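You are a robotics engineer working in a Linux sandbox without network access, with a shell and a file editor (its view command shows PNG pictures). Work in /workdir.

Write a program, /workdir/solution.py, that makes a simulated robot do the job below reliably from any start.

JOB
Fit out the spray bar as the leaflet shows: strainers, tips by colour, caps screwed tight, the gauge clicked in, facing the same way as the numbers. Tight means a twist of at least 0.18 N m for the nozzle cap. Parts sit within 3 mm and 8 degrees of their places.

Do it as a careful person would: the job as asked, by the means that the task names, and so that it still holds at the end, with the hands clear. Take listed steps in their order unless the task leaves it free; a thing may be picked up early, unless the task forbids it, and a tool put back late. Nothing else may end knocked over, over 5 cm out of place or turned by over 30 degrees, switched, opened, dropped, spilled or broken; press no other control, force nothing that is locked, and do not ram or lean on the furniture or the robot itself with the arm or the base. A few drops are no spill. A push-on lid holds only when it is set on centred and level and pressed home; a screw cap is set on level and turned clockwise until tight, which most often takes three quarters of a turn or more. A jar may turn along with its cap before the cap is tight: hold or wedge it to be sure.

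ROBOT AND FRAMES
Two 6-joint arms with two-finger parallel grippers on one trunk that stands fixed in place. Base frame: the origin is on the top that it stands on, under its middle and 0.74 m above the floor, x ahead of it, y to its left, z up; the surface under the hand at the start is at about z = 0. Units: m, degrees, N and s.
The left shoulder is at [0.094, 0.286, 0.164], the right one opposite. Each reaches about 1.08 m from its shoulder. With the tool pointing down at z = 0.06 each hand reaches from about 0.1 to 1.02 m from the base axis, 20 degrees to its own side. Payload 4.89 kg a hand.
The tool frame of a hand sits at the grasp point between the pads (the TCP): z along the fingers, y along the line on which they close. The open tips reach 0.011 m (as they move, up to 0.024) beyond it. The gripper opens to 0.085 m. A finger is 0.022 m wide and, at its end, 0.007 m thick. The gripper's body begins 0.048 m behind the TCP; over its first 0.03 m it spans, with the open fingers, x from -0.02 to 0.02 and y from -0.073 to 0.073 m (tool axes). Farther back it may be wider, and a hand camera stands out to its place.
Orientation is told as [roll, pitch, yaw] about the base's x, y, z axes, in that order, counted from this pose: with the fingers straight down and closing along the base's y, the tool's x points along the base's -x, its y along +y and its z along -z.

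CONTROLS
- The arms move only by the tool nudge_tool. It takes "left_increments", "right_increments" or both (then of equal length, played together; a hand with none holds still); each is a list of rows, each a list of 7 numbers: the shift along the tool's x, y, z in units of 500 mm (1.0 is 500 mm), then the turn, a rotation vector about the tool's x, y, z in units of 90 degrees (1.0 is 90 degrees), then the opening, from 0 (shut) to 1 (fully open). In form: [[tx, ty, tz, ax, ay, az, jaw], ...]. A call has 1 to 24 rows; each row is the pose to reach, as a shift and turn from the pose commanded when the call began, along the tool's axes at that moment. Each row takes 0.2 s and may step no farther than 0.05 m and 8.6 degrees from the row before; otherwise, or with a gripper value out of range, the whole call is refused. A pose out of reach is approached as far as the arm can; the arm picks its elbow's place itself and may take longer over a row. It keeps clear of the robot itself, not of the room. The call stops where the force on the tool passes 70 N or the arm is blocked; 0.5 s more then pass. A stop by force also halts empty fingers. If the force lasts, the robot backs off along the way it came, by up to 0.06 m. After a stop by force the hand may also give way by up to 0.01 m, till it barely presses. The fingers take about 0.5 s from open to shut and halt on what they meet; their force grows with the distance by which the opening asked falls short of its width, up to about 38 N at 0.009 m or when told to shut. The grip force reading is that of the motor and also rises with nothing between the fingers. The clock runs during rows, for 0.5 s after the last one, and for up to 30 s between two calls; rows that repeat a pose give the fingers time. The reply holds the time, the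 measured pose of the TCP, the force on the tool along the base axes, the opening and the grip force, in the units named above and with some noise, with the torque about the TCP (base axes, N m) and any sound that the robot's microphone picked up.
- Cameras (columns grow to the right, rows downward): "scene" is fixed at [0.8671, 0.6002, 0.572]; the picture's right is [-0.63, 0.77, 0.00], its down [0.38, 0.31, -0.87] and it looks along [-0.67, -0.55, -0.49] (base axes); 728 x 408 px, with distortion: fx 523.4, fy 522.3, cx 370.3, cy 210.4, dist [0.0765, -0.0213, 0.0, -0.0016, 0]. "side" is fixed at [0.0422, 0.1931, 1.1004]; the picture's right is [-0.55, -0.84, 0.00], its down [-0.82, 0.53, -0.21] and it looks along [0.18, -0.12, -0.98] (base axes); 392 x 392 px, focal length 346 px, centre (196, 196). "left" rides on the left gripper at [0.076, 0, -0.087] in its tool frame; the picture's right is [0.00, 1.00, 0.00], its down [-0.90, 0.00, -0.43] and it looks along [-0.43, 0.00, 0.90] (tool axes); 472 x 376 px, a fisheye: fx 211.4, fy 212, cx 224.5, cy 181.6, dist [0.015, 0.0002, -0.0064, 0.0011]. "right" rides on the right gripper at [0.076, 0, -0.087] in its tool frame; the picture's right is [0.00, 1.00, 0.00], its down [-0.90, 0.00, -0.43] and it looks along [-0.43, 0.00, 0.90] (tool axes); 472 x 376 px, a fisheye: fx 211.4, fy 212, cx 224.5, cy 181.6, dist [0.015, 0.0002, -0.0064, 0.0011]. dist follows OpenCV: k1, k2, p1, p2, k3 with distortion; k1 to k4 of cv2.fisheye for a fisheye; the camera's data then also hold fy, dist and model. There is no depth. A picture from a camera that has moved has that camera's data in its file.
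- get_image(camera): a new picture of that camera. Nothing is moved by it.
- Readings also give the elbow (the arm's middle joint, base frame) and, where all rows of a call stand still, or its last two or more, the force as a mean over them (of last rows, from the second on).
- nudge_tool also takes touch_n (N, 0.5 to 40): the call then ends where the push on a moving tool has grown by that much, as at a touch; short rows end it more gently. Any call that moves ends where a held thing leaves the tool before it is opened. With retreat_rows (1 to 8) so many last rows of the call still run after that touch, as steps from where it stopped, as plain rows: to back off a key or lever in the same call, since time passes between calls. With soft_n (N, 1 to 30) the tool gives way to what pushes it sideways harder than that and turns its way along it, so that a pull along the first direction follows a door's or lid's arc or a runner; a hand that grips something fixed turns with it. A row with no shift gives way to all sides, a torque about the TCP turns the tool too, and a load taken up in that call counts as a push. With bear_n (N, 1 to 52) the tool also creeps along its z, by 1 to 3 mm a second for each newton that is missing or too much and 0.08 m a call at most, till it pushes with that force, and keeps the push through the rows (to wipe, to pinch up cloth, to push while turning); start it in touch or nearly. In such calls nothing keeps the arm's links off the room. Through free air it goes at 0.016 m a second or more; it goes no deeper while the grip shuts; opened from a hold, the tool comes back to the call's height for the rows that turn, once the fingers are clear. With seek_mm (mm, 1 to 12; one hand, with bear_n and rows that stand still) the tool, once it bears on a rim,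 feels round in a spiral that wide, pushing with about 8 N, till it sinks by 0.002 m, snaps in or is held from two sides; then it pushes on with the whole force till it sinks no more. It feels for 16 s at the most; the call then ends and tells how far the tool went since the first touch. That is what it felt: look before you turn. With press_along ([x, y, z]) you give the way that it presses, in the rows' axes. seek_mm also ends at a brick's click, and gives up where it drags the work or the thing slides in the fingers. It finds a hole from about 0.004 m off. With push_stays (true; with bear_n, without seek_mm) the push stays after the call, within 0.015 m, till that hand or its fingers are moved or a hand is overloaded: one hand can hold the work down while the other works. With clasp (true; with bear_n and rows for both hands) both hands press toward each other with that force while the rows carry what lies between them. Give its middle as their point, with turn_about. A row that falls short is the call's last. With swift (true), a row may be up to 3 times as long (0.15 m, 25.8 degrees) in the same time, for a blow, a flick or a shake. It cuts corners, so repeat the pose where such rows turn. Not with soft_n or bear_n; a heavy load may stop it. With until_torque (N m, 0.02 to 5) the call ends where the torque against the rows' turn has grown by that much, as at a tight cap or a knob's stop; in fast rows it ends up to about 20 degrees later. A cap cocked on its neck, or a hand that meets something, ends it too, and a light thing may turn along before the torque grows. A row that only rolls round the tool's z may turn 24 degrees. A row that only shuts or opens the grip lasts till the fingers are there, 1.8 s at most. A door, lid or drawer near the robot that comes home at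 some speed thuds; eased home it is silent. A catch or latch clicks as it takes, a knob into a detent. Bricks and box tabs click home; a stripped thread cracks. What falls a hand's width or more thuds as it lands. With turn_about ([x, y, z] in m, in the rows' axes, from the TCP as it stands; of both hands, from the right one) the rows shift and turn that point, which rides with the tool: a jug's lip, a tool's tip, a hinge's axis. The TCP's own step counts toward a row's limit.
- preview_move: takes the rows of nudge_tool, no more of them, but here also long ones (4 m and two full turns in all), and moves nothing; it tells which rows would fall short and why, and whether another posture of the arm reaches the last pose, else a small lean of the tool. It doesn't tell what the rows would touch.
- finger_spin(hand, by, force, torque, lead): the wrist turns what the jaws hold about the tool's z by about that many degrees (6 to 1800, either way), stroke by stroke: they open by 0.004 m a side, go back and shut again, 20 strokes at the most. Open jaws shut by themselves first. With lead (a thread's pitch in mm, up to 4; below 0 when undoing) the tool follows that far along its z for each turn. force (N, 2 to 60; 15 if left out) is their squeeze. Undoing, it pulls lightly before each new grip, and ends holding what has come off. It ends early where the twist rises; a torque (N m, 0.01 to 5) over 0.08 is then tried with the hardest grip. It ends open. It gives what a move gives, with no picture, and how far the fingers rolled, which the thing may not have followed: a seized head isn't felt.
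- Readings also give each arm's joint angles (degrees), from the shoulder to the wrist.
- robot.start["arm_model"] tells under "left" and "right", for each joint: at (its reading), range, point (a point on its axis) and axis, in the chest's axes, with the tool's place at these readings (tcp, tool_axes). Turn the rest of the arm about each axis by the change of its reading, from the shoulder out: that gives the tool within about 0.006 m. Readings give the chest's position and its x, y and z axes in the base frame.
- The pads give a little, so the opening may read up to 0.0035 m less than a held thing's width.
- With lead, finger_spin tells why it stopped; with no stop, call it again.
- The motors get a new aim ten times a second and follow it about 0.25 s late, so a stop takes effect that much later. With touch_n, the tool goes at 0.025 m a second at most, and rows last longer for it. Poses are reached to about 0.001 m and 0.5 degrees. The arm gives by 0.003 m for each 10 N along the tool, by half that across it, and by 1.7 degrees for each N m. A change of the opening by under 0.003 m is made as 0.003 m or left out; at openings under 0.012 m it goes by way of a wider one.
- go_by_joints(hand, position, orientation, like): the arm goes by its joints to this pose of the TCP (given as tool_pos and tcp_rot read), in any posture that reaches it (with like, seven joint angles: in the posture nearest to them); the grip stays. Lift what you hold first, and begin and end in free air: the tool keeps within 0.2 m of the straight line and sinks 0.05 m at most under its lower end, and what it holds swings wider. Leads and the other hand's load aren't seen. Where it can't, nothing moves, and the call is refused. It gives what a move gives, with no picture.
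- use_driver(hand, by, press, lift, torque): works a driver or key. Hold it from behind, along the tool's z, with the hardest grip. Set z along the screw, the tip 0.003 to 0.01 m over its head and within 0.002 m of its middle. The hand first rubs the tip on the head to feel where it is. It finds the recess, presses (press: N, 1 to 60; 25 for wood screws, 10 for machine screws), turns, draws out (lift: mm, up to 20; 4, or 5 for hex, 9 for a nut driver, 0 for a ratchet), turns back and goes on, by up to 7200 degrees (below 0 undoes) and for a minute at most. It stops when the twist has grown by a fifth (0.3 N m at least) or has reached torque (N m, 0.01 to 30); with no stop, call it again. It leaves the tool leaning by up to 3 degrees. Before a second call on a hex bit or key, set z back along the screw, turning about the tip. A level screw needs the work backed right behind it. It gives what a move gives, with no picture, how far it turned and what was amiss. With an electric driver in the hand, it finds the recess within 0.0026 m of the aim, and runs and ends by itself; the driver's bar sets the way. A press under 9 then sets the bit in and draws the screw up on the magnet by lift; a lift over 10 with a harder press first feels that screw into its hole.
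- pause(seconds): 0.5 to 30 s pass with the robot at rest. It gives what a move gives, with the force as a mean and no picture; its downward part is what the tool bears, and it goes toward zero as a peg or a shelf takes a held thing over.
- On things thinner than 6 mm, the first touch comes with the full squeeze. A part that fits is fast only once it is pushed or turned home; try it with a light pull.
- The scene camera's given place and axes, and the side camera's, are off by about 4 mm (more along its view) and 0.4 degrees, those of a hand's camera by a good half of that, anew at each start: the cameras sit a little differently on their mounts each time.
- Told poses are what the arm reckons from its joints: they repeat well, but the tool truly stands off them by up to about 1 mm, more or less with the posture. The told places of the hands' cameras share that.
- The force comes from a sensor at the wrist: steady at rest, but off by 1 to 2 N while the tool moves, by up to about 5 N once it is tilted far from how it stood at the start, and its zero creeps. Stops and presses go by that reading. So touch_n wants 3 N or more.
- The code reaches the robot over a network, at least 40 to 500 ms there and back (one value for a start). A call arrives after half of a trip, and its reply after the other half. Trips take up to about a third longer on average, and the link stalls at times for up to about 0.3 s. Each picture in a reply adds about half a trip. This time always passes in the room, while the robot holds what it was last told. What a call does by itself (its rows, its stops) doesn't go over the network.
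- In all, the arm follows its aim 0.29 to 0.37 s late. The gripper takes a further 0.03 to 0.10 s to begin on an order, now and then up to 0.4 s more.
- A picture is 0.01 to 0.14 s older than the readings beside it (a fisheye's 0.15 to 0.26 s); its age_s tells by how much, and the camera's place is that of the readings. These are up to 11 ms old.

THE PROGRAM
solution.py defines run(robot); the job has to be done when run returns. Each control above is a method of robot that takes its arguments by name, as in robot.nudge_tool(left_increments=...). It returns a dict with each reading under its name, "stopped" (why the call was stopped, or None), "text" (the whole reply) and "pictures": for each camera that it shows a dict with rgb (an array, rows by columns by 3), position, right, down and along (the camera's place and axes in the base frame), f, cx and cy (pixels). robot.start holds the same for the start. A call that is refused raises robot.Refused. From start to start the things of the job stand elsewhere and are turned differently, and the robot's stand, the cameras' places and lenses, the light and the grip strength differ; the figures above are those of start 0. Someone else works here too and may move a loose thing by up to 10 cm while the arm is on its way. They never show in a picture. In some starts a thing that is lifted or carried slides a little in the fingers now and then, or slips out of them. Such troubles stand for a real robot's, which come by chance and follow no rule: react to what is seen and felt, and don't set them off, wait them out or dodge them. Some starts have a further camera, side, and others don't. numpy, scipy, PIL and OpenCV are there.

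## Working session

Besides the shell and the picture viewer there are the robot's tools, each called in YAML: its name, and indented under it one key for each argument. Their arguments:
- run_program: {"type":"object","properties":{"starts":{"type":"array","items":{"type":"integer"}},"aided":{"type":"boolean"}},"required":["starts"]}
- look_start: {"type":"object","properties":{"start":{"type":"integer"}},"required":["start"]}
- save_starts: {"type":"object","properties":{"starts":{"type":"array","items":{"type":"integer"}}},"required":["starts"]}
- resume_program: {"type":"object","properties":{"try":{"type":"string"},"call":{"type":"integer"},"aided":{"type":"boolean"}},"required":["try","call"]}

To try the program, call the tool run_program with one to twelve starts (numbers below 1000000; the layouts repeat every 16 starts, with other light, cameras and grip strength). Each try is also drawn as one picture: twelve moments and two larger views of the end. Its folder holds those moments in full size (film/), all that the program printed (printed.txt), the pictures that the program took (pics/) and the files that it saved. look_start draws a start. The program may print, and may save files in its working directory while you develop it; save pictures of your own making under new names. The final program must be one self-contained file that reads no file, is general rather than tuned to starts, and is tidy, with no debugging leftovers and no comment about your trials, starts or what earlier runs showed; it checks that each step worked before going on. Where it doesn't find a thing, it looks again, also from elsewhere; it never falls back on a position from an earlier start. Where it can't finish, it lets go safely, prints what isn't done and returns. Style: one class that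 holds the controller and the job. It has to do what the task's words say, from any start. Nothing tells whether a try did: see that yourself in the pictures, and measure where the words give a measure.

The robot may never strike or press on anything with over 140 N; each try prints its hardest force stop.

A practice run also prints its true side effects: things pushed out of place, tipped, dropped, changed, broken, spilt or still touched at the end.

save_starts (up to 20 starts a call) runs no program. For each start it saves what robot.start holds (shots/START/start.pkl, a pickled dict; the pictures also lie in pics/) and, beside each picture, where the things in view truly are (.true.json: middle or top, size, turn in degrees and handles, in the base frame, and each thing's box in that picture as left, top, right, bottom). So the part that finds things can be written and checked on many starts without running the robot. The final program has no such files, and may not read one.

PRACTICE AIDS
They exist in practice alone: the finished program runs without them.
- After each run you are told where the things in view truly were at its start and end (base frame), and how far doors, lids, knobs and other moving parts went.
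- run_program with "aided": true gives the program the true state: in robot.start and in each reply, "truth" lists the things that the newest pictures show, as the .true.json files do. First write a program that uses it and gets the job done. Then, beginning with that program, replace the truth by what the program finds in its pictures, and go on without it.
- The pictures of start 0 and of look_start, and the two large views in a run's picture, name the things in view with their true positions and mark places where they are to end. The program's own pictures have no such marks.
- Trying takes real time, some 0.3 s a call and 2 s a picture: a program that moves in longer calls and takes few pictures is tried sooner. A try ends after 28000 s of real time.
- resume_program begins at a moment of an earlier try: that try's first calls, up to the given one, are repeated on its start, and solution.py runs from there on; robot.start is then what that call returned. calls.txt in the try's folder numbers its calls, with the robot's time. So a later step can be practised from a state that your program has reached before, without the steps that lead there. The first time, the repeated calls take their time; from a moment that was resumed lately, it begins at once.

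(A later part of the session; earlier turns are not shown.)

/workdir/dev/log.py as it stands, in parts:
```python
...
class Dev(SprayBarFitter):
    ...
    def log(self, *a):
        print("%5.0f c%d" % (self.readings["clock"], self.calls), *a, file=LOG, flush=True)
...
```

run_program:
  starts: [2,3,4,5,6,7,9,10,11,12,13,14]
  aided: true

```text
start 2: the program ran to its end; ended at 413 s after 149 calls; force stops 0; side effects: none; picture: runs/012_start2/film.png
truly, at the start (base frame, m): nozzle strainer middle [0.097, 0.239, 0.017], turned -56.0 degrees; spray tip middle [0.381, 0.15, 0.012], turned -75.0 degrees; nozzle strainer middle [0.123, 0.199, 0.017], turned -56.0 degrees; spray tip middle [0.227, 0.328, 0.012], turned -75.0 degrees; nozzle strainer middle [0.15, 0.159, 0.017], turned -56.0 degrees; spray tip middle [0.275, 0.095, 0.012], turned -76.0 degrees; nozzle strainer middle [0.2, 0.066, 0.008], turned -168.0 degrees; spray tip middle [0.356, 0.266, 0.012], turned 128.0 degrees; nozzle cap middle [0.363, -0.261, 0.01], turned -19.0 degrees; nozzle cap middle [0.171, -0.37, 0.018], turned 167.0 degrees; nozzle cap middle [0.239, -0.348, 0.018], turned -72.0 degrees; nozzle cap middle [0.478, -0.417, 0.01], turned 72.0 degrees; pressure gauge middle [0.434, -0.273, 0.011], turned 16.0 degrees; leaflet middle [0.596, -0.154, 0.133], turned -91.0 degrees; blue gauge block middle [0.375, -0.37, 0.011], turned -90.0 degrees; black tip block middle [0.295, 0.245, 0.006], turned -90.0 degrees
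truly, at the end (base frame, m): nozzle strainer middle [0.097, 0.239, 0.017], turned -56.0 degrees; spray tip middle [0.25, 0.035, 0.084], turned 140.0 degrees; nozzle strainer middle [0.25, -0.03, 0.066], turned -163.0 degrees; spray tip middle [0.227, 0.328, 0.012], turned -75.0 degrees; nozzle strainer middle [0.25, 0.035, 0.066], turned 29.0 degrees; spray tip middle [0.275, 0.095, 0.012], turned -76.0 degrees; nozzle strainer middle [0.2, 0.066, 0.008], turned -168.0 degrees; spray tip middle [0.356, 0.266, 0.012], turned 128.0 degrees; nozzle cap middle [0.363, -0.261, 0.01], turned -19.0 degrees; nozzle cap middle [0.25, 0.035, 0.074], turned -96.0 degrees; nozzle cap middle [0.239, -0.348, 0.018], turned -72.0 degrees; nozzle cap middle [0.478, -0.417, 0.01], turned 72.0 degrees; pressure gauge middle [0.25, -0.222, 0.095], turned -91.0 degrees; blue gauge block middle [0.375, -0.37, 0.011], turned -90.0 degrees; white kitting board middle [0.206, -0.377, 0.006], turned -94.0 degrees; black tip block middle [0.295, 0.245, 0.006], turned -90.0 degrees
left 0 setbacks 1

start 3: the program ran to its end; ended at 397 s after 136 calls; force stops 0; side effects: none; picture: runs/012_start3/film.png
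truly, at the start (base frame, m): nozzle strainer middle [0.181, 0.359, 0.012], turned -4.0 degrees; spray tip middle [0.439, 0.236, 0.018], turned -91.0 degrees; nozzle strainer middle [0.276, 0.296, 0.017], turned -94.0 degrees; spray tip middle [0.475, 0.333, 0.011], turned 67.0 degrees; nozzle strainer middle [0.272, 0.248, 0.017], turned -94.0 degrees; spray tip middle [0.357, 0.178, 0.012], turned 11.0 degrees; nozzle strainer middle [0.113, 0.147, 0.012], turned 3.0 degrees; spray tip middle [0.356, 0.247, 0.012], turned 23.0 degrees; nozzle cap middle [0.262, -0.199, 0.01], turned 21.0 degrees; nozzle cap middle [0.05, -0.26, 0.01], turned 106.0 degrees; nozzle cap middle [0.326, -0.345, 0.018], turned 85.0 degrees; nozzle cap middle [0.189, -0.461, 0.01], turned 129.0 degrees; pressure gauge middle [0.433, -0.374, 0.035], turned 92.0 degrees; leaflet middle [0.596, -0.027, 0.133], turned -86.0 degrees; blue gauge block middle [0.425, -0.32, 0.011], turned -90.0 degrees; black tip block middle [0.439, 0.26, 0.006], turned -91.0 degrees
truly, at the end (base frame, m): nozzle strainer middle [0.181, 0.359, 0.012], turned -4.0 degrees; spray tip middle [0.3, 0.085, 0.084], turned -61.0 degrees; nozzle strainer middle [0.276, 0.296, 0.017], turned -94.0 degrees; spray tip middle [0.475, 0.333, 0.011], turned 67.0 degrees; nozzle strainer middle [0.3, 0.084, 0.066], turned -61.0 degrees; spray tip middle [0.357, 0.178, 0.012], turned 11.0 degrees; nozzle strainer middle [0.3, 0.02, 0.066], turned -89.0 degrees; spray tip middle [0.356, 0.247, 0.012], turned 23.0 degrees; nozzle cap middle [0.262, -0.199, 0.01], turned 21.0 degrees; nozzle cap middle [0.05, -0.26, 0.01], turned 106.0 degrees; nozzle cap middle [0.326, -0.345, 0.018], turned 85.0 degrees; nozzle cap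 middle [0.3, 0.085, 0.074], turned 70.0 degrees; pressure gauge middle [0.3, -0.172, 0.095], turned -90.0 degrees; blue gauge block middle [0.425, -0.32, 0.011], turned -90.0 degrees; white kitting board middle [0.295, -0.32, 0.006], turned -90.0 degrees; black tip block middle [0.439, 0.26, 0.006], turned -91.0 degrees
left 0 setbacks 0

start 4: the program ran to its end; ended at 407 s after 149 calls; force stops 0; side effects: none; picture: runs/012_start4/film.png
truly, at the start (base frame, m): nozzle strainer middle [0.189, 0.394, 0.017], turned -68.0 degrees; spray tip middle [0.343, 0.198, 0.018], turned -51.0 degrees; nozzle strainer middle [0.207, 0.349, 0.017], turned -68.0 degrees; spray tip middle [0.324, 0.436, 0.012], turned 93.0 degrees; nozzle strainer middle [0.175, 0.293, 0.008], turned 143.0 degrees; spray tip middle [0.386, 0.076, 0.012], turned 179.0 degrees; nozzle strainer middle [0.18, 0.187, 0.012], turned -159.0 degrees; spray tip middle [0.508, 0.259, 0.012], turned 99.0 degrees; nozzle cap middle [0.233, -0.094, 0.01], turned 150.0 degrees; nozzle cap middle [0.283, -0.345, 0.018], turned 16.0 degrees; nozzle cap middle [0.247, -0.206, 0.01], turned -91.0 degrees; nozzle cap middle [0.344, -0.368, 0.018], turned 26.0 degrees; pressure gauge middle [0.474, -0.406, 0.011], turned 117.0 degrees; leaflet middle [0.593, -0.108, 0.133], turned -89.0 degrees; blue gauge block middle [0.425, -0.32, 0.011], turned -90.0 degrees; black tip block middle [0.339, 0.27, 0.006], turned -87.0 degrees
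truly, at the end (base frame, m): nozzle strainer middle [0.189, 0.394, 0.017], turned -68.0 degrees; spray tip middle [0.299, 0.085, 0.084], turned -86.0 degrees; spray tip middle [0.324, 0.436, 0.012], turned 93.0 degrees; nozzle strainer middle [0.175, 0.293, 0.008], turned 143.0 degrees; spray tip middle [0.386, 0.076, 0.012], turned 179.0 degrees; nozzle strainer middle [0.3, 0.02, 0.066], turned -66.0 degrees; spray tip middle [0.508, 0.259, 0.012], turned 99.0 degrees; nozzle cap middle [0.233, -0.094, 0.01], turned 150.0 degrees; nozzle cap middle [0.3, 0.085, 0.074], turned -109.0 degrees; nozzle cap middle [0.247, -0.206, 0.01], turned -91.0 degrees; nozzle cap middle [0.344, -0.368, 0.018], turned 26.0 degrees; pressure gauge middle [0.301, -0.172, 0.095], turned -90.0 degrees; blue gauge block middle [0.425, -0.32, 0.011], turned -90.0 degrees; white kitting board middle [0.297, -0.345, 0.006], turned -102.0 degrees; black tip block middle [0.339, 0.27, 0.006], turned -87.0 degrees; white strainer block middle [0.217, 0.327, 0.007], turned -68.0 degrees
left 0 setbacks 1

start 5: the program ran to its end; ended at 384 s after 132 calls; force stops 0; side effects: none; picture: runs/012_start5/film.png
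truly, at the start (base frame, m): nozzle strainer middle [0.301, 0.429, 0.012], turned -154.0 degrees; spray tip middle [0.278, 0.175, 0.012], turned -33.0 degrees; nozzle strainer middle [0.277, 0.225, 0.012], turned 97.0 degrees; spray tip middle [0.532, 0.358, 0.012], turned -78.0 degrees; nozzle strainer middle [0.16, 0.247, 0.017], turned -68.0 degrees; spray tip middle [0.424, 0.225, 0.012], turned 74.0 degrees; nozzle strainer middle [0.178, 0.202, 0.017], turned -68.0 degrees; spray tip middle [0.542, 0.271, 0.012], turned -39.0 degrees; nozzle cap middle [0.201, -0.289, 0.018], turned -117.0 degrees; nozzle cap middle [0.181, -0.364, 0.018], turned 69.0 degrees; nozzle cap middle [0.288, -0.265, 0.01], turned 21.0 degrees; nozzle cap middle [0.414, -0.431, 0.01], turned -103.0 degrees; pressure gauge middle [0.557, -0.336, 0.011], turned 125.0 degrees; leaflet middle [0.583, 0.014, 0.133], turned -83.0 degrees; black tip block middle [0.345, 0.295, 0.006], turned -90.0 degrees; blue gauge block middle [0.425, -0.32, 0.011], turned -90.0 degrees
truly, at the end (base frame, m): nozzle strainer middle [0.301, 0.429, 0.012], turned -154.0 degrees; spray tip middle [0.278, 0.175, 0.012], turned -33.0 degrees; nozzle strainer middle [0.3, 0.02, 0.066], turned -25.0 degrees; spray tip middle [0.532, 0.358, 0.012], turned -78.0 degrees; nozzle strainer middle [0.16, 0.247, 0.017], turned -68.0 degrees; spray tip middle [0.424, 0.225, 0.012], turned 74.0 degrees; nozzle strainer middle [0.301, 0.085, 0.066], turned 1.0 degrees; spray tip middle [0.3, 0.085, 0.084], turned -99.0 degrees; nozzle cap middle [0.3, 0.085, 0.074], turned -78.0 degrees; nozzle cap middle [0.181, -0.364, 0.018], turned 69.0 degrees; nozzle cap middle [0.288, -0.265, 0.01], turned 21.0 degrees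; nozzle cap middle [0.414, -0.431, 0.01], turned -103.0 degrees; pressure gauge middle [0.3, -0.172, 0.095], turned -90.0 degrees; blue gauge block middle [0.425, -0.32, 0.011], turned -90.0 degrees; black tip block middle [0.345, 0.295, 0.006], turned -90.0 degrees; white kitting board middle [0.215, -0.331, 0.006], turned -117.0 degrees
left 0 setbacks 0

start 6: the program ran to its end; ended at 343 s after 130 calls; force stops 0; side effects: none; picture: runs/012_start6/film.png
truly, at the start (base frame, m): nozzle strainer middle [0.211, 0.419, 0.012], turned -94.0 degrees; spray tip middle [0.345, 0.271, 0.018], turned -90.0 degrees; nozzle strainer middle [0.154, 0.332, 0.012], turned -170.0 degrees; spray tip middle [0.497, 0.351, 0.012], turned -175.0 degrees; nozzle strainer middle [0.255, 0.271, 0.017], turned -90.0 degrees; spray tip middle [0.345, 0.223, 0.018], turned -90.0 degrees; nozzle strainer middle [0.032, 0.135, 0.012], turned -19.0 degrees; spray tip middle [0.399, 0.296, 0.012], turned -25.0 degrees; nozzle cap middle [0.129, -0.23, 0.018], turned -27.0 degrees; nozzle cap middle [0.183, -0.382, 0.01], turned -63.0 degrees; nozzle cap middle [0.242, -0.217, 0.018], turned 121.0 degrees; nozzle cap middle [0.362, -0.407, 0.01], turned 86.0 degrees; pressure gauge middle [0.335, -0.318, 0.011], turned 144.0 degrees; leaflet middle [0.569, -0.082, 0.133], turned -90.0 degrees; black tip block middle [0.345, 0.295, 0.006], turned -90.0 degrees; blue gauge block middle [0.395, -0.252, 0.011], turned -70.0 degrees
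truly, at the end (base frame, m): nozzle strainer middle [0.211, 0.419, 0.012], turned -94.0 degrees; spray tip middle [0.3, 0.085, 0.084], turned 154.0 degrees; nozzle strainer middle [0.3, 0.02, 0.066], turned -106.0 degrees; spray tip middle [0.497, 0.351, 0.012], turned -175.0 degrees; nozzle strainer middle [0.3, 0.086, 0.066], turned -56.0 degrees; spray tip middle [0.345, 0.223, 0.018], turned -90.0 degrees; nozzle strainer middle [0.032, 0.135, 0.012], turned -19.0 degrees; spray tip middle [0.399, 0.296, 0.012], turned -25.0 degrees; nozzle cap middle [0.3, 0.085, 0.074], turned 12.0 degrees; nozzle cap middle [0.183, -0.382, 0.01], turned -63.0 degrees; nozzle cap middle [0.242, -0.217, 0.018], turned 121.0 degrees; nozzle cap middle [0.362, -0.407, 0.01], turned 86.0 degrees; pressure gauge middle [0.3, -0.172, 0.095], turned -91.0 degrees; black tip block middle [0.345, 0.295, 0.006], turned -90.0 degrees; blue gauge block middle [0.395, -0.252, 0.011], turned -70.0 degrees; white strainer block middle [0.255, 0.295, 0.007], turned -90.0 degrees
left 0 setbacks 0

start 7: the program ran to its end; ended at 366 s after 133 calls; force stops 0; side effects: none; picture: runs/012_start7/film.png
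truly, at the start (base frame, m): nozzle strainer middle [0.182, 0.319, 0.012], turned -113.0 degrees; spray tip middle [0.168, 0.044, 0.012], turned 176.0 degrees; nozzle strainer middle [0.14, 0.109, 0.012], turned 156.0 degrees; spray tip middle [0.243, 0.331, 0.012], turned 119.0 degrees; nozzle strainer middle [0.154, 0.198, 0.012], turned -85.0 degrees; spray tip middle [0.32, 0.106, 0.009], turned -91.0 degrees; nozzle strainer middle [0.129, 0.021, 0.012], turned -5.0 degrees; spray tip middle [0.417, 0.207, 0.009], turned 88.0 degrees; nozzle cap middle [0.075, -0.263, 0.01], turned -57.0 degrees; nozzle cap middle [0.273, -0.439, 0.018], turned -75.0 degrees; nozzle cap middle [0.336, -0.413, 0.018], turned -65.0 degrees; nozzle cap middle [0.362, -0.548, 0.01], turned 155.0 degrees; pressure gauge middle [0.539, -0.324, 0.011], turned -90.0 degrees; black tip block middle [0.359, 0.201, 0.006], turned -84.0 degrees; leaflet middle [0.582, -0.063, 0.133], turned -83.0 degrees; blue gauge block middle [0.425, -0.42, 0.011], turned -90.0 degrees
truly, at the end (base frame, m): nozzle strainer middle [0.182, 0.319, 0.012], turned -113.0 degrees; spray tip middle [0.3, -0.015, 0.084], turned 41.0 degrees; nozzle strainer middle [0.3, -0.015, 0.066], turned -59.0 degrees; spray tip middle [0.243, 0.331, 0.012], turned 119.0 degrees; nozzle strainer middle [0.154, 0.198, 0.012], turned -85.0 degrees; spray tip middle [0.32, 0.106, 0.009], turned -91.0 degrees; nozzle strainer middle [0.3, -0.08, 0.066], turned 101.0 degrees; spray tip middle [0.417, 0.207, 0.009], turned 88.0 degrees; nozzle cap middle [0.3, -0.015, 0.074], turned 132.0 degrees; nozzle cap middle [0.273, -0.439, 0.018], turned -75.0 degrees; nozzle cap middle [0.336, -0.413, 0.018], turned -65.0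 degrees; nozzle cap middle [0.362, -0.548, 0.01], turned 155.0 degrees; pressure gauge middle [0.3, -0.272, 0.095], turned -91.0 degrees; blue gauge block middle [0.425, -0.42, 0.011], turned -90.0 degrees; white kitting board middle [0.301, -0.406, 0.006], turned -86.0 degrees
left 0 setbacks 0

start 9: the program ran to its end; ended at 346 s after 131 calls; force stops 0; side effects: none; picture: runs/012_start9/film.png
truly, at the start (base frame, m): nozzle strainer middle [0.35, 0.4, 0.012], turned -155.0 degrees; spray tip middle [0.308, 0.202, 0.018], turned -96.0 degrees; nozzle strainer middle [0.054, 0.295, 0.012], turned 42.0 degrees; spray tip middle [0.349, 0.47, 0.012], turned -100.0 degrees; nozzle strainer middle [0.064, 0.227, 0.012], turned 104.0 degrees; spray tip middle [0.303, 0.154, 0.018], turned -96.0 degrees; nozzle strainer middle [0.223, 0.176, 0.012], turned -21.0 degrees; spray tip middle [0.288, 0.45, 0.012], turned 163.0 degrees; nozzle cap middle [0.01, -0.224, 0.01], turned 122.0 degrees; nozzle cap middle [0.301, -0.482, 0.01], turned 26.0 degrees; nozzle cap middle [0.276, -0.289, 0.018], turned -68.0 degrees; nozzle cap middle [0.367, -0.398, 0.01], turned -115.0 degrees; pressure gauge middle [0.327, -0.211, 0.011], turned 29.0 degrees; leaflet middle [0.522, 0.065, 0.133], turned -79.0 degrees; blue gauge block middle [0.375, -0.32, 0.011], turned -90.0 degrees
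truly, at the end (base frame, m): nozzle strainer middle [0.25, 0.02, 0.066], turned 30.0 degrees; spray tip middle [0.25, 0.085, 0.084], turned -27.0 degrees; nozzle strainer middle [0.054, 0.295, 0.012], turned 42.0 degrees; spray tip middle [0.349, 0.47, 0.012], turned -100.0 degrees; nozzle strainer middle [0.064, 0.227, 0.012], turned 104.0 degrees; spray tip middle [0.303, 0.154, 0.018], turned -96.0 degrees; nozzle strainer middle [0.25, 0.085, 0.066], turned -77.0 degrees; spray tip middle [0.288, 0.45, 0.012], turned 163.0 degrees; nozzle cap middle [0.01, -0.224, 0.01], turned 122.0 degrees; nozzle cap middle [0.301, -0.482, 0.01], turned 26.0 degrees; nozzle cap middle [0.25, 0.085, 0.074], turned 100.0 degrees; nozzle cap middle [0.367, -0.398, 0.01], turned -115.0 degrees; pressure gauge middle [0.25, -0.172, 0.095], turned -92.0 degrees; blue gauge block middle [0.375, -0.32, 0.011], turned -90.0 degrees; white kitting board middle [0.245, -0.32, 0.006], turned -90.0 degrees
left 0 setbacks 0

start 10: the program ran to its end; ended at 339 s after 129 calls; force stops 0; side effects: none; picture: runs/012_start10/film.png
truly, at the start (base frame, m): nozzle strainer middle [0.237, 0.4, 0.012], turned 81.0 degrees; spray tip middle [0.44, 0.253, 0.012], turned -30.0 degrees; nozzle strainer middle [0.259, 0.306, 0.012], turned -111.0 degrees; spray tip middle [0.294, 0.397, 0.012], turned 79.0 degrees; nozzle strainer middle [0.144, 0.204, 0.017], turned -83.0 degrees; spray tip middle [0.392, 0.134, 0.012], turned 82.0 degrees; nozzle strainer middle [0.239, 0.164, 0.012], turned -84.0 degrees; spray tip middle [0.41, 0.315, 0.012], turned -130.0 degrees; nozzle cap middle [0.102, -0.195, 0.01], turned -18.0 degrees; nozzle cap middle [0.167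, -0.344, 0.01], turned -54.0 degrees; nozzle cap middle [0.328, -0.262, 0.01], turned 85.0 degrees; nozzle cap middle [0.334, -0.381, 0.018], turned -58.0 degrees; pressure gauge middle [0.406, -0.193, 0.011], turned 42.0 degrees; leaflet middle [0.612, 0.04, 0.133], turned -92.0 degrees; black tip block middle [0.345, 0.295, 0.006], turned -90.0 degrees
truly, at the end (base frame, m): nozzle strainer middle [0.237, 0.4, 0.012], turned 81.0 degrees; spray tip middle [0.44, 0.253, 0.012], turned -30.0 degrees; nozzle strainer middle [0.3, 0.02, 0.066], turned 148.0 degrees; spray tip middle [0.294, 0.397, 0.012], turned 79.0 degrees; spray tip middle [0.392, 0.134, 0.012], turned 82.0 degrees; nozzle strainer middle [0.239, 0.164, 0.012], turned -84.0 degrees; spray tip middle [0.3, 0.085, 0.084], turned -62.0 degrees; nozzle cap middle [0.3, 0.085, 0.074], turned -7.0 degrees; nozzle cap middle [0.167, -0.344, 0.01], turned -54.0 degrees; nozzle cap middle [0.328, -0.262, 0.01], turned 85.0 degrees; nozzle cap middle [0.334, -0.381, 0.018], turned -58.0 degrees; pressure gauge middle [0.3, -0.172, 0.095], turned -91.0 degrees; blue gauge block middle [0.425, -0.32, 0.011], turned -90.0 degrees; white kitting board middle [0.304, -0.349, 0.006], turned -91.0 degrees; black tip block middle [0.345, 0.295, 0.006], turned -90.0 degrees
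left 0 setbacks 0

start 11: the program ran to its end; ended at 486 s after 190 calls; force stops 0; side effects: none; picture: runs/012_start11/film.png
truly, at the start (base frame, m): nozzle strainer middle [0.405, 0.411, 0.012], turned -143.0 degrees; spray tip middle [0.41, 0.232, 0.009], turned 91.0 degrees; nozzle strainer middle [0.167, 0.153, 0.017], turned -97.0 degrees; spray tip middle [0.442, 0.333, 0.012], turned 145.0 degrees; nozzle strainer middle [0.215, 0.111, 0.008], turned 100.0 degrees; spray tip middle [0.371, 0.111, 0.012], turned 136.0 degrees; nozzle strainer middle [0.252, 0.17, 0.012], turned -61.0 degrees; spray tip middle [0.492, 0.267, 0.012], turned -34.0 degrees; nozzle cap middle [0.22, -0.332, 0.018], turned 8.0 degrees; nozzle cap middle [0.332, -0.501, 0.01], turned -129.0 degrees; nozzle cap middle [0.403, -0.268, 0.01], turned 50.0 degrees; nozzle cap middle [0.269, -0.384, 0.018], turned -71.0 degrees; pressure gauge middle [0.548, -0.31, 0.011], turned -39.0 degrees; leaflet middle [0.532, -0.006, 0.133], turned -88.0 degrees; blue gauge block middle [0.425, -0.37, 0.011], turned -90.0 degrees; black tip block middle [0.36, 0.267, 0.006], turned -93.0 degrees
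truly, at the end (base frame, m): nozzle strainer middle [0.405, 0.411, 0.012], turned -143.0 degrees; spray tip middle [0.3, 0.035, 0.084], turned -17.0 degrees; nozzle strainer middle [0.3, 0.035, 0.066], turned 0.0 degrees; spray tip middle [0.442, 0.333, 0.012], turned 145.0 degrees; nozzle strainer middle [0.215, 0.111, 0.008], turned 100.0 degrees; spray tip middle [0.371, 0.111, 0.012], turned 136.0 degrees; nozzle strainer middle [0.3, -0.03, 0.066], turned -89.0 degrees; spray tip middle [0.492, 0.267, 0.012], turned -34.0 degrees; nozzle cap middle [0.3, 0.035, 0.074], turned 128.0 degrees; nozzle cap middle [0.332, -0.501, 0.01], turned -129.0 degrees; nozzle cap middle [0.403, -0.268, 0.01], turned 50.0 degrees; nozzle cap middle [0.269, -0.384, 0.018], turned -71.0 degrees; pressure gauge middle [0.301, -0.222, 0.095], turned -89.0 degrees; blue gauge block middle [0.425, -0.37, 0.011], turned -90.0 degrees; white kitting board middle [0.246, -0.346, 0.006], turned -104.0 degrees; black tip block middle [0.36, 0.267, 0.006], turned -93.0 degrees
left 0 setbacks 1

start 12: the program ran to its end; ended at 387 s after 132 calls; force stops 0; side effects: none; picture: runs/012_start12/film.png
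truly, at the start (base frame, m): nozzle strainer middle [0.357, 0.436, 0.012], turned 116.0 degrees; spray tip middle [0.453, 0.16, 0.018], turned -98.0 degrees; nozzle strainer middle [0.209, 0.33, 0.012], turned -91.0 degrees; spray tip middle [0.383, 0.388, 0.012], turned 83.0 degrees; nozzle strainer middle [0.199, 0.272, 0.012], turned 17.0 degrees; spray tip middle [0.333, 0.21, 0.012], turned -76.0 degrees; nozzle strainer middle [0.255, 0.223, 0.017], turned -90.0 degrees; spray tip middle [0.358, 0.326, 0.012], turned 158.0 degrees; nozzle cap middle [0.207, -0.24, 0.018], turned -39.0 degrees; nozzle cap middle [0.148, -0.305, 0.018], turned -93.0 degrees; nozzle cap middle [0.407, -0.165, 0.01], turned -108.0 degrees; nozzle cap middle [0.208, -0.32, 0.018], turned -71.0 degrees; pressure gauge middle [0.434, -0.459, 0.011], turned -15.0 degrees; leaflet middle [0.625, -0.057, 0.133], turned -93.0 degrees; black tip block middle [0.456, 0.183, 0.006], turned -98.0 degrees; blue gauge block middle [0.425, -0.32, 0.011], turned -90.0 degrees
truly, at the end (base frame, m): nozzle strainer middle [0.3, 0.02, 0.066], turned -34.0 degrees; spray tip middle [0.3, 0.086, 0.084], turned -37.0 degrees; nozzle strainer middle [0.209, 0.33, 0.012], turned -91.0 degrees; spray tip middle [0.383, 0.388, 0.012], turned 83.0 degrees; nozzle strainer middle [0.199, 0.272, 0.012], turned 17.0 degrees; spray tip middle [0.333, 0.21, 0.012], turned -76.0 degrees; nozzle strainer middle [0.3, 0.085, 0.066], turned -105.0 degrees; spray tip middle [0.358, 0.326, 0.012], turned 158.0 degrees; nozzle cap middle [0.207, -0.24, 0.018], turned -39.0 degrees; nozzle cap middle [0.3, 0.085, 0.074], turned -122.0 degrees; nozzle cap middle [0.407, -0.165, 0.01], turned -108.0 degrees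; nozzle cap middle [0.208, -0.32, 0.018], turned -71.0 degrees; pressure gauge middle [0.299, -0.173, 0.095], turned -90.0 degrees; blue gauge block middle [0.425, -0.32, 0.011], turned -90.0 degrees; white strainer block middle [0.255, 0.295, 0.007], turned -90.0 degrees
left 0 setbacks 0

start 13: the program ran to its end; ended at 366 s after 136 calls; force stops 0; side effects: none; picture: runs/012_start13/film.png
truly, at the start (base frame, m): nozzle strainer middle [0.195, 0.328, 0.012], turned 172.0 degrees; spray tip middle [0.338, 0.161, 0.012], turned 15.0 degrees; nozzle strainer middle [0.288, 0.328, 0.012], turned 111.0 degrees; spray tip middle [0.425, 0.361, 0.012], turned 31.0 degrees; nozzle strainer middle [0.074, 0.115, 0.012], turned -156.0 degrees; spray tip middle [0.382, 0.054, 0.012], turned -75.0 degrees; nozzle strainer middle [0.381, 0.118, 0.012], turned -20.0 degrees; spray tip middle [0.306, 0.276, 0.012], turned -79.0 degrees; nozzle cap middle [0.146, -0.156, 0.01], turned -86.0 degrees; nozzle cap middle [0.215, -0.386, 0.018], turned -78.0 degrees; nozzle cap middle [0.413, -0.229, 0.01], turned 109.0 degrees; nozzle cap middle [0.277, -0.384, 0.018], turned -56.0 degrees; pressure gauge middle [0.576, -0.239, 0.011], turned -23.0 degrees; leaflet middle [0.537, 0.07, 0.133], turned -82.0 degrees; black tip block middle [0.345, 0.295, 0.006], turned -90.0 degrees; blue gauge block middle [0.425, -0.32, 0.011], turned -90.0 degrees
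truly, at the end (base frame, m): nozzle strainer middle [0.195, 0.328, 0.012], turned 172.0 degrees; spray tip middle [0.338, 0.161, 0.012], turned 15.0 degrees; nozzle strainer middle [0.3, 0.085, 0.066], turned 61.0 degrees; spray tip middle [0.425, 0.361, 0.012], turned 31.0 degrees; nozzle strainer middle [0.074, 0.115, 0.012], turned -156.0 degrees; spray tip middle [0.382, 0.054, 0.012], turned -75.0 degrees; nozzle strainer middle [0.3, 0.02, 0.066], turned -126.0 degrees; spray tip middle [0.3, 0.085, 0.084], turned -34.0 degrees; nozzle cap middle [0.146, -0.156, 0.01], turned -86.0 degrees; nozzle cap middle [0.3, 0.085, 0.074], turned -63.0 degrees; nozzle cap middle [0.413, -0.229, 0.01], turned 109.0 degrees; nozzle cap middle [0.277, -0.384, 0.018], turned -56.0 degrees; pressure gauge middle [0.3, -0.172, 0.095], turned -90.0 degrees; blue gauge block middle [0.425, -0.32, 0.011], turned -90.0 degrees; black tip block middle [0.345, 0.295, 0.006], turned -90.0 degrees; white kitting board middle [0.246, -0.354, 0.006], turned -89.0 degrees
left 0 setbacks 0

start 14: the program ran to its end; ended at 379 s after 126 calls; force stops 0; side effects: none; picture: runs/012_start14/film.png
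truly, at the start (base frame, m): nozzle strainer middle [0.332, 0.404, 0.012], turned 102.0 degrees; spray tip middle [0.305, 0.288, 0.012], turned -80.0 degrees; nozzle strainer middle [0.194, 0.349, 0.012], turned -114.0 degrees; spray tip middle [0.338, 0.348, 0.011], turned 87.0 degrees; nozzle strainer middle [0.067, 0.168, 0.012], turned -44.0 degrees; spray tip middle [0.219, 0.067, 0.012], turned -40.0 degrees; nozzle strainer middle [0.196, 0.221, 0.012], turned -71.0 degrees; spray tip middle [0.38, 0.282, 0.018], turned -84.0 degrees; nozzle cap middle [0.159, -0.207, 0.018], turned 31.0 degrees; nozzle cap middle [0.156, -0.276, 0.018], turned -90.0 degrees; nozzle cap middle [0.229, -0.227, 0.018], turned -79.0 degrees; nozzle cap middle [0.31, -0.44, 0.01], turned 40.0 degrees; pressure gauge middle [0.526, -0.264, 0.011], turned -36.0 degrees; leaflet middle [0.589, 0.055, 0.133], turned -105.0 degrees; black tip block middle [0.383, 0.259, 0.006], turned -84.0 degrees
truly, at the end (base frame, m): nozzle strainer middle [0.3, 0.02, 0.066], turned 104.0 degrees; spray tip middle [0.305, 0.288, 0.012], turned -80.0 degrees; nozzle strainer middle [0.194, 0.349, 0.012], turned -114.0 degrees; spray tip middle [0.338, 0.348, 0.011], turned 87.0 degrees; nozzle strainer middle [0.067, 0.168, 0.012], turned -44.0 degrees; spray tip middle [0.219, 0.067, 0.012], turned -40.0 degrees; nozzle strainer middle [0.299, 0.085, 0.066], turned -29.0 degrees; spray tip middle [0.3, 0.085, 0.084], turned -54.0 degrees; nozzle cap middle [0.159, -0.207, 0.018], turned 31.0 degrees; nozzle cap middle [0.3, 0.085, 0.074], turned -142.0 degrees; nozzle cap middle [0.229, -0.227, 0.018], turned -79.0 degrees; nozzle cap middle [0.31, -0.44, 0.01], turned 40.0 degrees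; pressure gauge middle [0.3, -0.172, 0.095], turned -90.0 degrees; blue gauge block middle [0.425, -0.32, 0.011], turned -90.0 degrees; black tip block middle [0.383, 0.258, 0.006], turned -84.0 degrees; white strainer block middle [0.255, 0.295, 0.007], turned -90.0 degrees
left 0 setbacks 0
```

```bash
cd /workdir && grep -h END runs/012_*/log.txt | tr '\n' ';'; echo; grep -B9 -A12 SETBACK runs/012_*/log.txt | sed 's/runs.012_start//;s/.log.txt//' | grep -v "inspect" | cut -c1-200; echo; cut -c1-330 runs/012_start5/log.txt | grep "mischief\|  >\|felt\|lowered\|fast"
```

```text
  338 c129 END real 574 left 0;  486 c190 END real 842 left 0;  387 c132 END real 603 left 0;  366 c136 END real 576 left 0;  379 c126 END real 591 left 0;  413 c149 END real 696 left 0;  397 c136 END real 648 left 0;  407 c149 END real 665 left 0;  384 c132 END real 624 left 0;  343 c130 END real 586 left 0;  366 c133 END real 590 left 0;  346 c131 END real 580 left 0;
11-  122 c56   upright mounted strainer (299.7 -30.4 65.6) m0.94 d (0.4 -0.4 -0.2) TRUE-est (0.3 0.4 0.4) t0 y-89
11-  122 c56 == red tip 1 try 0 real 227
11-  122 c56   plan left c0.1(0.1 0.1 0.0) lean10 w13 tilt 10>10 
11-  128 c60   locate red tip (410.4 231.7 8.9) t108 h4 m0.96 TRUE-est (-0.4 0.3 0.1) t108 y91
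11-  128 c60   plan left c7.7(3.5 4.0 0.3) lean-90 w21 tilt 18>49 STAGE (185.0 -90.0 11.4) t41
11-  136 c63   closed op 20.4 off (-0.1 -0.1 0.1)
11-  146 c68   held d (-0.3 -0.1 -0.2) turn [ 0.  -0.3  0. ] m0.95 tilt 40.9 TRUE-old(tool) (-0.6 -0.9 -0.7) t42 y4
11:  146 c68 !! SETBACK the red tip can't be put in place as it is held
11-  158 c74   held d (0.0 -0.1 0.0) turn [0.  0.1 0. ] m0.96 tilt 108.4 TRUE-old(tool) (0.5 0.5 0.3) t109 y178
11-  161 c77     > stopped in row 13 (left hand): TOUCH on   F [0.4, 0.4, 1.5] op 0.0204
11-  165 c77   lowered short -0.5 F [0.4, 0.4, 1.5]
11-  168 c79 == red tip 1 try 1 real 307
11-  168 c79   plan right c4.5(1.7 2.5 0.3) lean90 w21 tilt 18>49 STAGE (175.0 -185.0 11.4) t41
11-  181 c85   locate red tip (185.5 -90.0 9.1) t108 h91 m0.96 TRUE-est (0.5 -0.0 -0.1) t108 y178
11-  181 c85   plan right c4.5(1.7 2.5 0.3) lean90 w21 tilt 18>49 STAGE (175.0 -185.0 11.4) t41
11-  189 c88   closed op 20.4 off (-0.1 -0.1 -0.1)
11-  200 c94   held d (0.1 -0.1 0.2) turn [ 0.  -0.5  0. ] m0.95 tilt 41.6 TRUE-old(tool) (-0.1 0.1 -0.2) t42 y10
--
2-  222 c104   upright mounted cap (249.5 35.1 80.1) m0.82 d (0.3 0.4 1.1) TRUE-est (0.5 -0.1 -1.1) t0 y-75
2-  229 c107   closed op 33.3 off (0.1 0.1 0.1)
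2-  229 c108     >  fingers rolled: 720.0|strokes: 5 F [-0.6, 0.5, -0.3] op 0.0493
2-  282 c109     > the twist at the wrist rose to the torque asked for fingers rolled: 373.0|strokes: 4 F [-1.1, 1.0, -0.4] op 0.0493
2-  323 c111 == gauge 5 try 0 real 555
2-  323 c111   plan right c3.8(1.9 1.6 0.3) lean-50 w40 tilt 40>50 
2-  330 c115   locate gauge (431.4 -258.9 31.4) t11 h-72 m0.51 TRUE-est (2.6 -14.1 -20.4) t90 y16
2-  330 c115   locate gauge (430.8 -263.4 32.3) t13 h-79 m0.52 TRUE-est (3.2 -9.6 -21.3) t90 y16
2:  330 c115 !! SETBACK the gauge isn't where it was seen
2-  336 c117 == gauge 5 try 1 real 572
2-  352 c126 stock p34 eyes ['(3.3 1.9 -2.1)', '(-2.3 0.3 1.1)'] socket (247.7 -222.0 74.5) gau[432, -274]0.76
2-  352 c126   plan right c4.9(2.5 1.4 1.1) lean-30 w40 tilt 60>33 
2-  369 c131   locate gauge (434.2 -273.8 11.0) t90 h-76 m0.97 TRUE-est (-0.2 0.8 0.0) t90 y16
2-  369 c131   dial [ 0. -0. -1.] True
2-  369 c131   plan right c4.9(2.5 1.4 1.1) lean-30 w40 tilt 60>33 
2-  377 c134   closed op 38.9 off (-0.2 -0.5 0.1)
2-  392 c141   held d (0.1 -0.2 -0.0) turn [ 0.7  0.3 -0.4] m0.94 tilt 1.3 TRUE-old(tool) (0.9 0.1 1.1) t2 y-91
2-  392 c141   upright socket (251.0 -222.0 74.1) m0.95 d (3.3 -0.0 -0.4) 
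2-  392 c141   mischief 256
--
4-   64 c27   lowered short 8.4 F [0.1, -1.0, 0.2]
4-   72 c33   upright mounted strainer (299.5 85.1 65.3) m0.95 d (-0.1 0.7 -0.5) TRUE-est (0.5 -0.1 0.7) t0 y-19
4-   72 c33 == strainer 2 try 0 real 129
4-   72 c33   plan left c1.1(0.8 0.3 0.0) lean20 w21 tilt 20>20 
4-   81 c37   locate strainer (179.4 186.9 12.0) t0 h0 m0.94 TRUE-est (0.6 0.1 0.0) t0 y-159
4-   81 c37   plan left c1.1(0.8 0.3 0.0) lean20 w21 tilt 20>20 
4-   89 c40   closed op 0.0 off (0.2 0.2 0.1)
4:   89 c40 !! SETBACK the fingers missed the strainer
4-   93 c42 == strainer 2 try 1 real 155
4-   93 c42   plan left c1.2(0.9 0.3 0.0) lean-20 w21 tilt 20>20 
4-  103 c47   locate strainer (217.0 109.7 12.0) t0 h0 m0.94 TRUE-est (0.0 0.3 0.0) t0 y-158
4-  103 c47   plan left c0.4(0.4 0.1 0.0) lean-10 w21 tilt 10>10 
4-  109 c51   locate strainer (217.1 109.6 12.0) t0 h0 m0.97 TRUE-est (-0.1 0.4 0.0) t0 y-158
4-  109 c51   plan left c0.3(0.3 0.1 0.0) lean-10 w21 tilt 10>10 
4-  118 c54   closed op 20.4 off (0.9 -0.3 0.5)
4-  133 c61   held d (-0.2 -0.0 -0.1) turn [ 0.  -0.1  0. ] m0.95 tilt 0.4 TRUE-old(tool) (-0.5 -0.6 0.2) t1 y-67
4-  133 c61   rim (300.9 20.5 74.5) m0.44 d (1.7 0.7 -0.0)

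   52 c24   mischief 34
   56 c27     > stopped in row 8 (left hand): TOUCH on t  F [-0.4, -1.0, 0.1] op 0.0205
   59 c28     > stopped in row 2 (left hand): it sank and bears again, or is held from two sides; the commanded pose is now the measured one the left tool went since the first touch: [-0.0013, -0.0004, -0.0154] F [0.6, -1.1, 0.5] op 0.0205
   63 c28   felt went (-1.1 -0.3 -15.6)
   63 c28   lowered short 3.6 F [0.6, -1.1, 0.5]
   98 c47   mischief 285
  102 c50     > stopped in row 8 (left hand): TOUCH on t  F [-0.7, 1.2, 0.5] op 0.0205
  105 c51     > stopped in row 2 (left hand): it sank and bears again, or is held from two sides; the commanded pose is now the measured one the left tool went since the first touch: [-0.0011, 0.0013, -0.0152] F [-0.4, -0.3, 0.5] op 0.0205
  109 c51   felt went (-0.9 1.0 -15.4)
  109 c51   lowered short 3.3 F [-0.4, -0.3, 0.5]
  147 c71   mischief 17
  151 c74     > stopped in row 10 (left hand): TOUCH on   F [-0.4, -0.3, 0.4] op 0.0131
  153 c74   lowered short 1.4 F [-0.4, -0.3, 0.4]
  188 c93   mischief 342
  192 c96     > stopped in row 24 (right hand): TOUCH on  F [-0.7, -0.4, 0.6] op 0.0333
  198 c97     >  the right tool went since the first touch: [-0.0004, -0.0002, -0.0011] F [-1.9, 5.3, 0.2] op 0.0326
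  216 c97   felt went (-1.3 -0.1 -4.7)
  216 c97   lowered short -1.5 F [-1.9, 5.3, 0.2]
  232 c107     >  fingers rolled: 720.0|strokes: 6 F [0.2, 0.0, -0.1] op 0.0499
  286 c108     > the twist at the wrist rose to the torque asked for fingers rolled: 361.0|strokes: 5 F [-0.4, 0.3, -0.4] op 0.0493
  360 c124   mischief 216
  364 c127     > stopped in row 6 (right hand): TOUCH on   F [-0.2, -1.1, 2.6] op 0.0387
  366 c128     > stopped in row 2 (right hand): it sank and bears again, or is held from two sides; the commanded pose is now the measured one the right tool went since the first touch: [0.001, 0.0, -0.0144]|heard: snap F [-1.1, -1.0, 4.9] op 0.0387
  373 c128   felt went (2.1 0.5 -17.3)
  373 c128   lowered short -3.5 F [-1.1, -1.0, 4.9]
  373 c128   fast True
```

```bash
cd /workdir && python3 - <<'EOF'
import re,glob
for f in sorted(glob.glob('runs/012_*/log.txt'),key=lambda f:int(re.search(r'start(\d+)',f)[1])):
    o=[]
    for l in open(f):
        if '==' in l: o.append('|'+l.split('== ')[1][:3])
        m=re.search(r'felt went \((\S+) (\S+) (\S+)\)',l)
        if m: o.append('f%.1f/%.0f'%((float(m[1])**2+float(m[2])**2)**.5,float(m[3])))
        m=re.search(r'lowered short (\S+)',l)
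        if m: o.append('s'+m[1])
        m=re.search(r'held d (\(.*?\)).*TRUE-old\(tool\) \((\S+) (\S+) (\S+)\) t(\d+)',l)
        if m and (max(abs(float(m[k])) for k in (2,3,4))>1.5 or max(abs(float(x)) for x in m[1][1:-1].split())>1): o.append('H%s T(%s %s %s)t%s'%m.groups())
    print(f[9:16],' '.join(o))
EOF
```

```text
start2/ |str f0.9/-15 s4.2 |str f0.9/-14 s3.9 |red s-0.0 |cap f1.5/-11 s0.7 |gau |gau f1.4/-15 s-1.0
start3/ |str f1.7/-16 s3.0 |str f1.9/-16 s3.3 |red s0.2 |cap f0.3/-9 s2.5 |gau H(-0.1 0.1 -0.0) T(1.9 0.0 -4.7)t1 f2.7/-16 s-7.5
start4/ |str s8.4 |str |str f0.7/-16 s2.9 |red f2.1/-6 s0.1 |cap f1.4/-12 s0.4 |gau f2.8/-13 s0.1
start5/ |str f1.1/-16 s3.6 |str f1.3/-15 s3.3 |red s1.4 |cap f1.3/-5 s-1.5 |gau f2.2/-17 s-3.5
start6/ |str f1.4/-16 s3.1 |str f1.6/-12 s5.8 |red H(0.8 0.0 0.5) T(-1.0 -0.1 3.0)t0 f3.7/-0 s2.3 |cap f1.8/-12 s0.3 |gau f2.1/-15 s-0.8
start7/ |str f1.2/-15 s3.6 |str f1.6/-15 s2.7 |red s0.3 |cap H(-0.4 -0.2 -0.4) T(1.9 -0.3 -3.3)t2 f1.0/-10 s-4.0 |gau H(-0.0 0.0 0.0) T(-1.6 -0.4 1.1)t1 f2.2/-16 s0.7
start9/ |str f1.2/-16 s3.2 |str f2.1/-17 s3.6 |red s0.5 |cap f2.5/-11 s0.5 |gau H(0.0 -0.0 0.0) T(-1.2 0.2 2.2)t1 f4.4/-16 s0.0
start10 |str f0.6/-13 s4.4 |str f1.5/-12 s4.8 |red s0.1 |cap f0.8/-9 s0.5 |gau H(0.0 -0.0 0.0) T(-2.5 -0.5 3.1)t0 f1.2/-16 s0.2
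start11 |str f1.8/-17 s2.6 |str f2.5/-14 s2.8 |red s-0.5 |red s-0.1 |red f1.7/-5 s2.4 |cap f5.9/-3 s8.9 f2.9/-6 s9.5 s-0.5 |gau H(0.0 -0.0 0.0) T(-2.2 -0.1 0.2)t1 f1.7/-11 s1.7
start12 |str f1.3/-15 s3.7 |str f1.2/-15 s3.5 |red s0.8 |cap H(0.3 0.0 0.2) T(0.3 -0.4 1.6)t0 f2.0/-5 s0.5 |gau H(0.0 0.0 0.0) T(-2.1 0.3 2.7)t3 f3.4/-20 s-2.6
start13 |str s3.9 |str f0.7/-16 s2.5 |red f2.3/-6 s0.2 |cap f3.2/-8 s3.6 s-0.1 |gau H(0.0 -0.0 0.0) T(-1.0 -0.2 2.1)t0 f2.8/-16 s0.2
start14 |str f1.6/-15 s3.9 |str f1.4/-15 s3.6 |red s0.5 |cap f2.0/-5 s-0.1 |gau f2.6/-16 s0.8
```

```bash
cd /workdir && for s in 3 9 10 12 13 14; do echo S$s; sed -n '/== gauge/,$p' runs/012_start$s/log.txt | grep "locate\|plan\|closed\|held\|upright" | tail -5 | cut -c12-200; done; echo; sed -n '/== red/,/== cap/p' runs/012_start6/log.txt | cut -c12-220;  sed -n '/== cap/,/== gauge/p' runs/012_start7/log.txt | cut -c12-220
```

```text
S3
  plan right c0.8(0.1 0.8 0.0) lean10 w40 tilt 11>10 
  closed op 40.0 off (0.4 -0.1 0.3)
  held d (-0.1 0.1 -0.0) turn [-0.5 -0.2 -0.1] m0.53 tilt 0.6 TRUE-old(tool) (1.9 0.0 -4.7) t1 y-90
  upright socket (299.9 -170.9 74.4) m0.90 d (1.2 2.5 -0.1) 
    > stopped in row 2 (right hand): it sank and bears again, or is held from two sides; the commanded pose is now the measured one the right tool went since the first touch: [-0.003, -0.00
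S9
  plan right c5.1(1.5 1.8 1.9) lean-50 w40 tilt 40>52 
  closed op 38.8 off (-0.0 -0.0 0.7)
  held d (0.0 -0.0 0.0) turn [0. 0. 0.] m0.00 tilt 0.3 TRUE-old(tool) (-1.2 0.2 2.2) t1 y-91
  upright socket (249.8 -173.4 74.3) m0.91 d (2.3 1.2 -0.2) 
    > stopped in row 2 (right hand): it sank and bears again, or is held from two sides; the commanded pose is now the measured one the right tool went since the first touch: [0.0038, -0.00
S10
  plan right c3.8(1.9 1.6 0.3) lean-50 w40 tilt 40>50 
  closed op 40.0 off (0.4 -0.1 0.5)
  held d (0.0 -0.0 0.0) turn [0. 0. 0.] m0.00 tilt 0.2 TRUE-old(tool) (-2.5 -0.5 3.1) t0 y-90
  upright socket (299.1 -172.4 74.5) m0.93 d (0.2 1.1 -0.0) 
    > stopped in row 2 (right hand): it sank and bears again, or is held from two sides; the commanded pose is now the measured one the right tool went since the first touch: [0.0003, 0.000
S12
  plan right c4.0(2.0 1.0 1.0) lean-40 w40 tilt 50>40 
  closed op 39.9 off (-0.7 -0.1 0.6)
  held d (0.0 0.0 0.0) turn [-0.  0. -0.] m0.00 tilt 0.3 TRUE-old(tool) (-2.1 0.3 2.7) t3 y-90
  upright socket (299.6 -172.2 74.4) m0.93 d (0.5 -0.0 -0.1) 
    > stopped in row 2 (right hand): it sank and bears again, or is held from two sides; the commanded pose is now the measured one the right tool went since the first touch: [0.0002, -0.00
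S13
  plan right c3.8(1.9 1.6 0.3) lean-50 w40 tilt 40>50 
  closed op 39.9 off (-0.3 0.2 0.5)
  held d (0.0 -0.0 0.0) turn [0. 0. 0.] m0.00 tilt 0.1 TRUE-old(tool) (-1.0 -0.2 2.1) t0 y-91
  upright socket (299.1 -172.3 74.4) m0.93 d (0.4 1.0 -0.1) 
    > stopped in row 2 (right hand): it sank and bears again, or is held from two sides; the commanded pose is now the measured one the right tool went since the first touch: [0.0019, -0.00
S14
  plan right c4.4(2.3 1.8 0.4) lean-50 w40 tilt 40>52 
  closed op 38.7 off (-0.2 0.0 -0.2)
  held d (-0.0 0.0 0.0) turn [-0.  0. -0.] m0.00 tilt 0.0 TRUE-old(tool) (-1.3 0.2 1.1) t1 y-90
  upright socket (299.4 -172.3 74.4) m0.90 d (0.6 -0.6 -0.1) 
    > stopped in row 2 (right hand): it sank and bears again, or is held from two sides; the commanded pose is now the measured one the right tool went since the first touch: [0.0024, 0.000

= red tip 1 try 0 real 189
 plan left c0.5(0.5 0.1 0.0) lean10 w13 tilt 10>10 
 inspect p17-18 [[-14, -40, -60], [-13, 40, -59]]
 locate red tip (345.0 270.8 18.0) t0 h0 m0.97 TRUE-est (0.0 0.2 -0.0) t0 y-90
 plan left c0.7(0.7 0.1 0.0) lean10 w13 tilt 10>10 
 closed op 13.2 off (-0.1 -0.2 0.5)
 inspect p19-20 [[-13, -40, -60], [-13, 40, -60]]
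 held d (0.8 0.0 0.5) turn [0.  0.4 0. ] m0.93 tilt 0.3 TRUE-old(tool) (-1.0 -0.1 3.0) t0 y153
 upright mounted strainer (300.0 85.3 65.6) m0.95 d (0.3 0.6 -0.2) TRUE-est (0.0 -0.3 0.4) t0 y-60
 mischief 47
   > stopped in row 9 (left hand): TOUCH on t  F [0.8, -0.5, 0.8] op 0.0127
   >  the left tool went since the first touch: [-0.0019, -0.0032, -0.0008] F [2.3, 1.8, 7.9] op 0.0127
 felt went (-2.1 -3.1 -0.5)
 lowered short 2.3 F [2.3, 1.8, 7.9]
 inspect p21-22 [[-13, -39, -60], [-14, 39, -59]]
 upright mounted tip (300.1 85.1 83.5) m0.96 d (0.1 -0.2 -0.3) TRUE-est (-0.1 -0.1 0.5) t0 y153
= cap 1 try 0 real 307
= cap 1 try 0 real 309
 plan right c4.1(2.7 1.0 0.3) lean40 w33 tilt 40>40 
 inspect p23-24 [[-9, -41, -58], [-9, 41, -57]]
 locate cap (73.7 -263.5 4.8) t2 h144 m0.81 TRUE-est (1.3 0.5 5.2) t0 y-57
 plan right c6.7(4.3 0.6 1.8) lean30 w33 tilt 31>30 
 closed op 33.9 off (0.0 -0.1 0.6)
 inspect p25-26 [[-10, -60, -59], [-9, 40, -58]]
 held d (-0.4 -0.2 -0.4) turn [ 0.  -0.4  0. ] m0.85 tilt 0.3 TRUE-old(tool) (1.9 -0.3 -3.3) t2 y153
 upright mounted tip (301.1 -15.6 83.6) m0.96 d (1.2 -0.0 -0.2) TRUE-est (-0.1 -0.4 0.4) t0 y41
 mischief 195
    > stopped in row 24 (right hand): TOUCH on  F [-0.5, 0.4, 1.0] op 0.0339
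    > stopped in row 2 (right hand): it sank and bears again, or is held from two sides; the commanded pose is now the measured one the right tool went since the first touch: [0.0, 0.0001, -0.0001] F [-1.6, 1.
  felt went (0.6 0.8 -9.7)
  lowered short -4.0 F [-1.6, 1.3, 2.3]
  inspect p27-28 [[-15, -39, -61], [-15, 40, -59]]
  upright mounted cap (299.8 -14.4 80.3) m0.81 d (-0.6 1.2 1.3) TRUE-est (0.2 -0.6 -1.3) t0 y154
  closed op 33.9 off (0.0 0.1 0.3)
    >  fingers rolled: 720.0|strokes: 5 F [0.5, 0.3, -0.4] op 0.0509
    > the twist at the wrist rose to the torque asked for fingers rolled: 354.0|strokes: 4 F [-0.2, 0.3, 0.0] op 0.0512
== gauge 5 try 0 real 522
```

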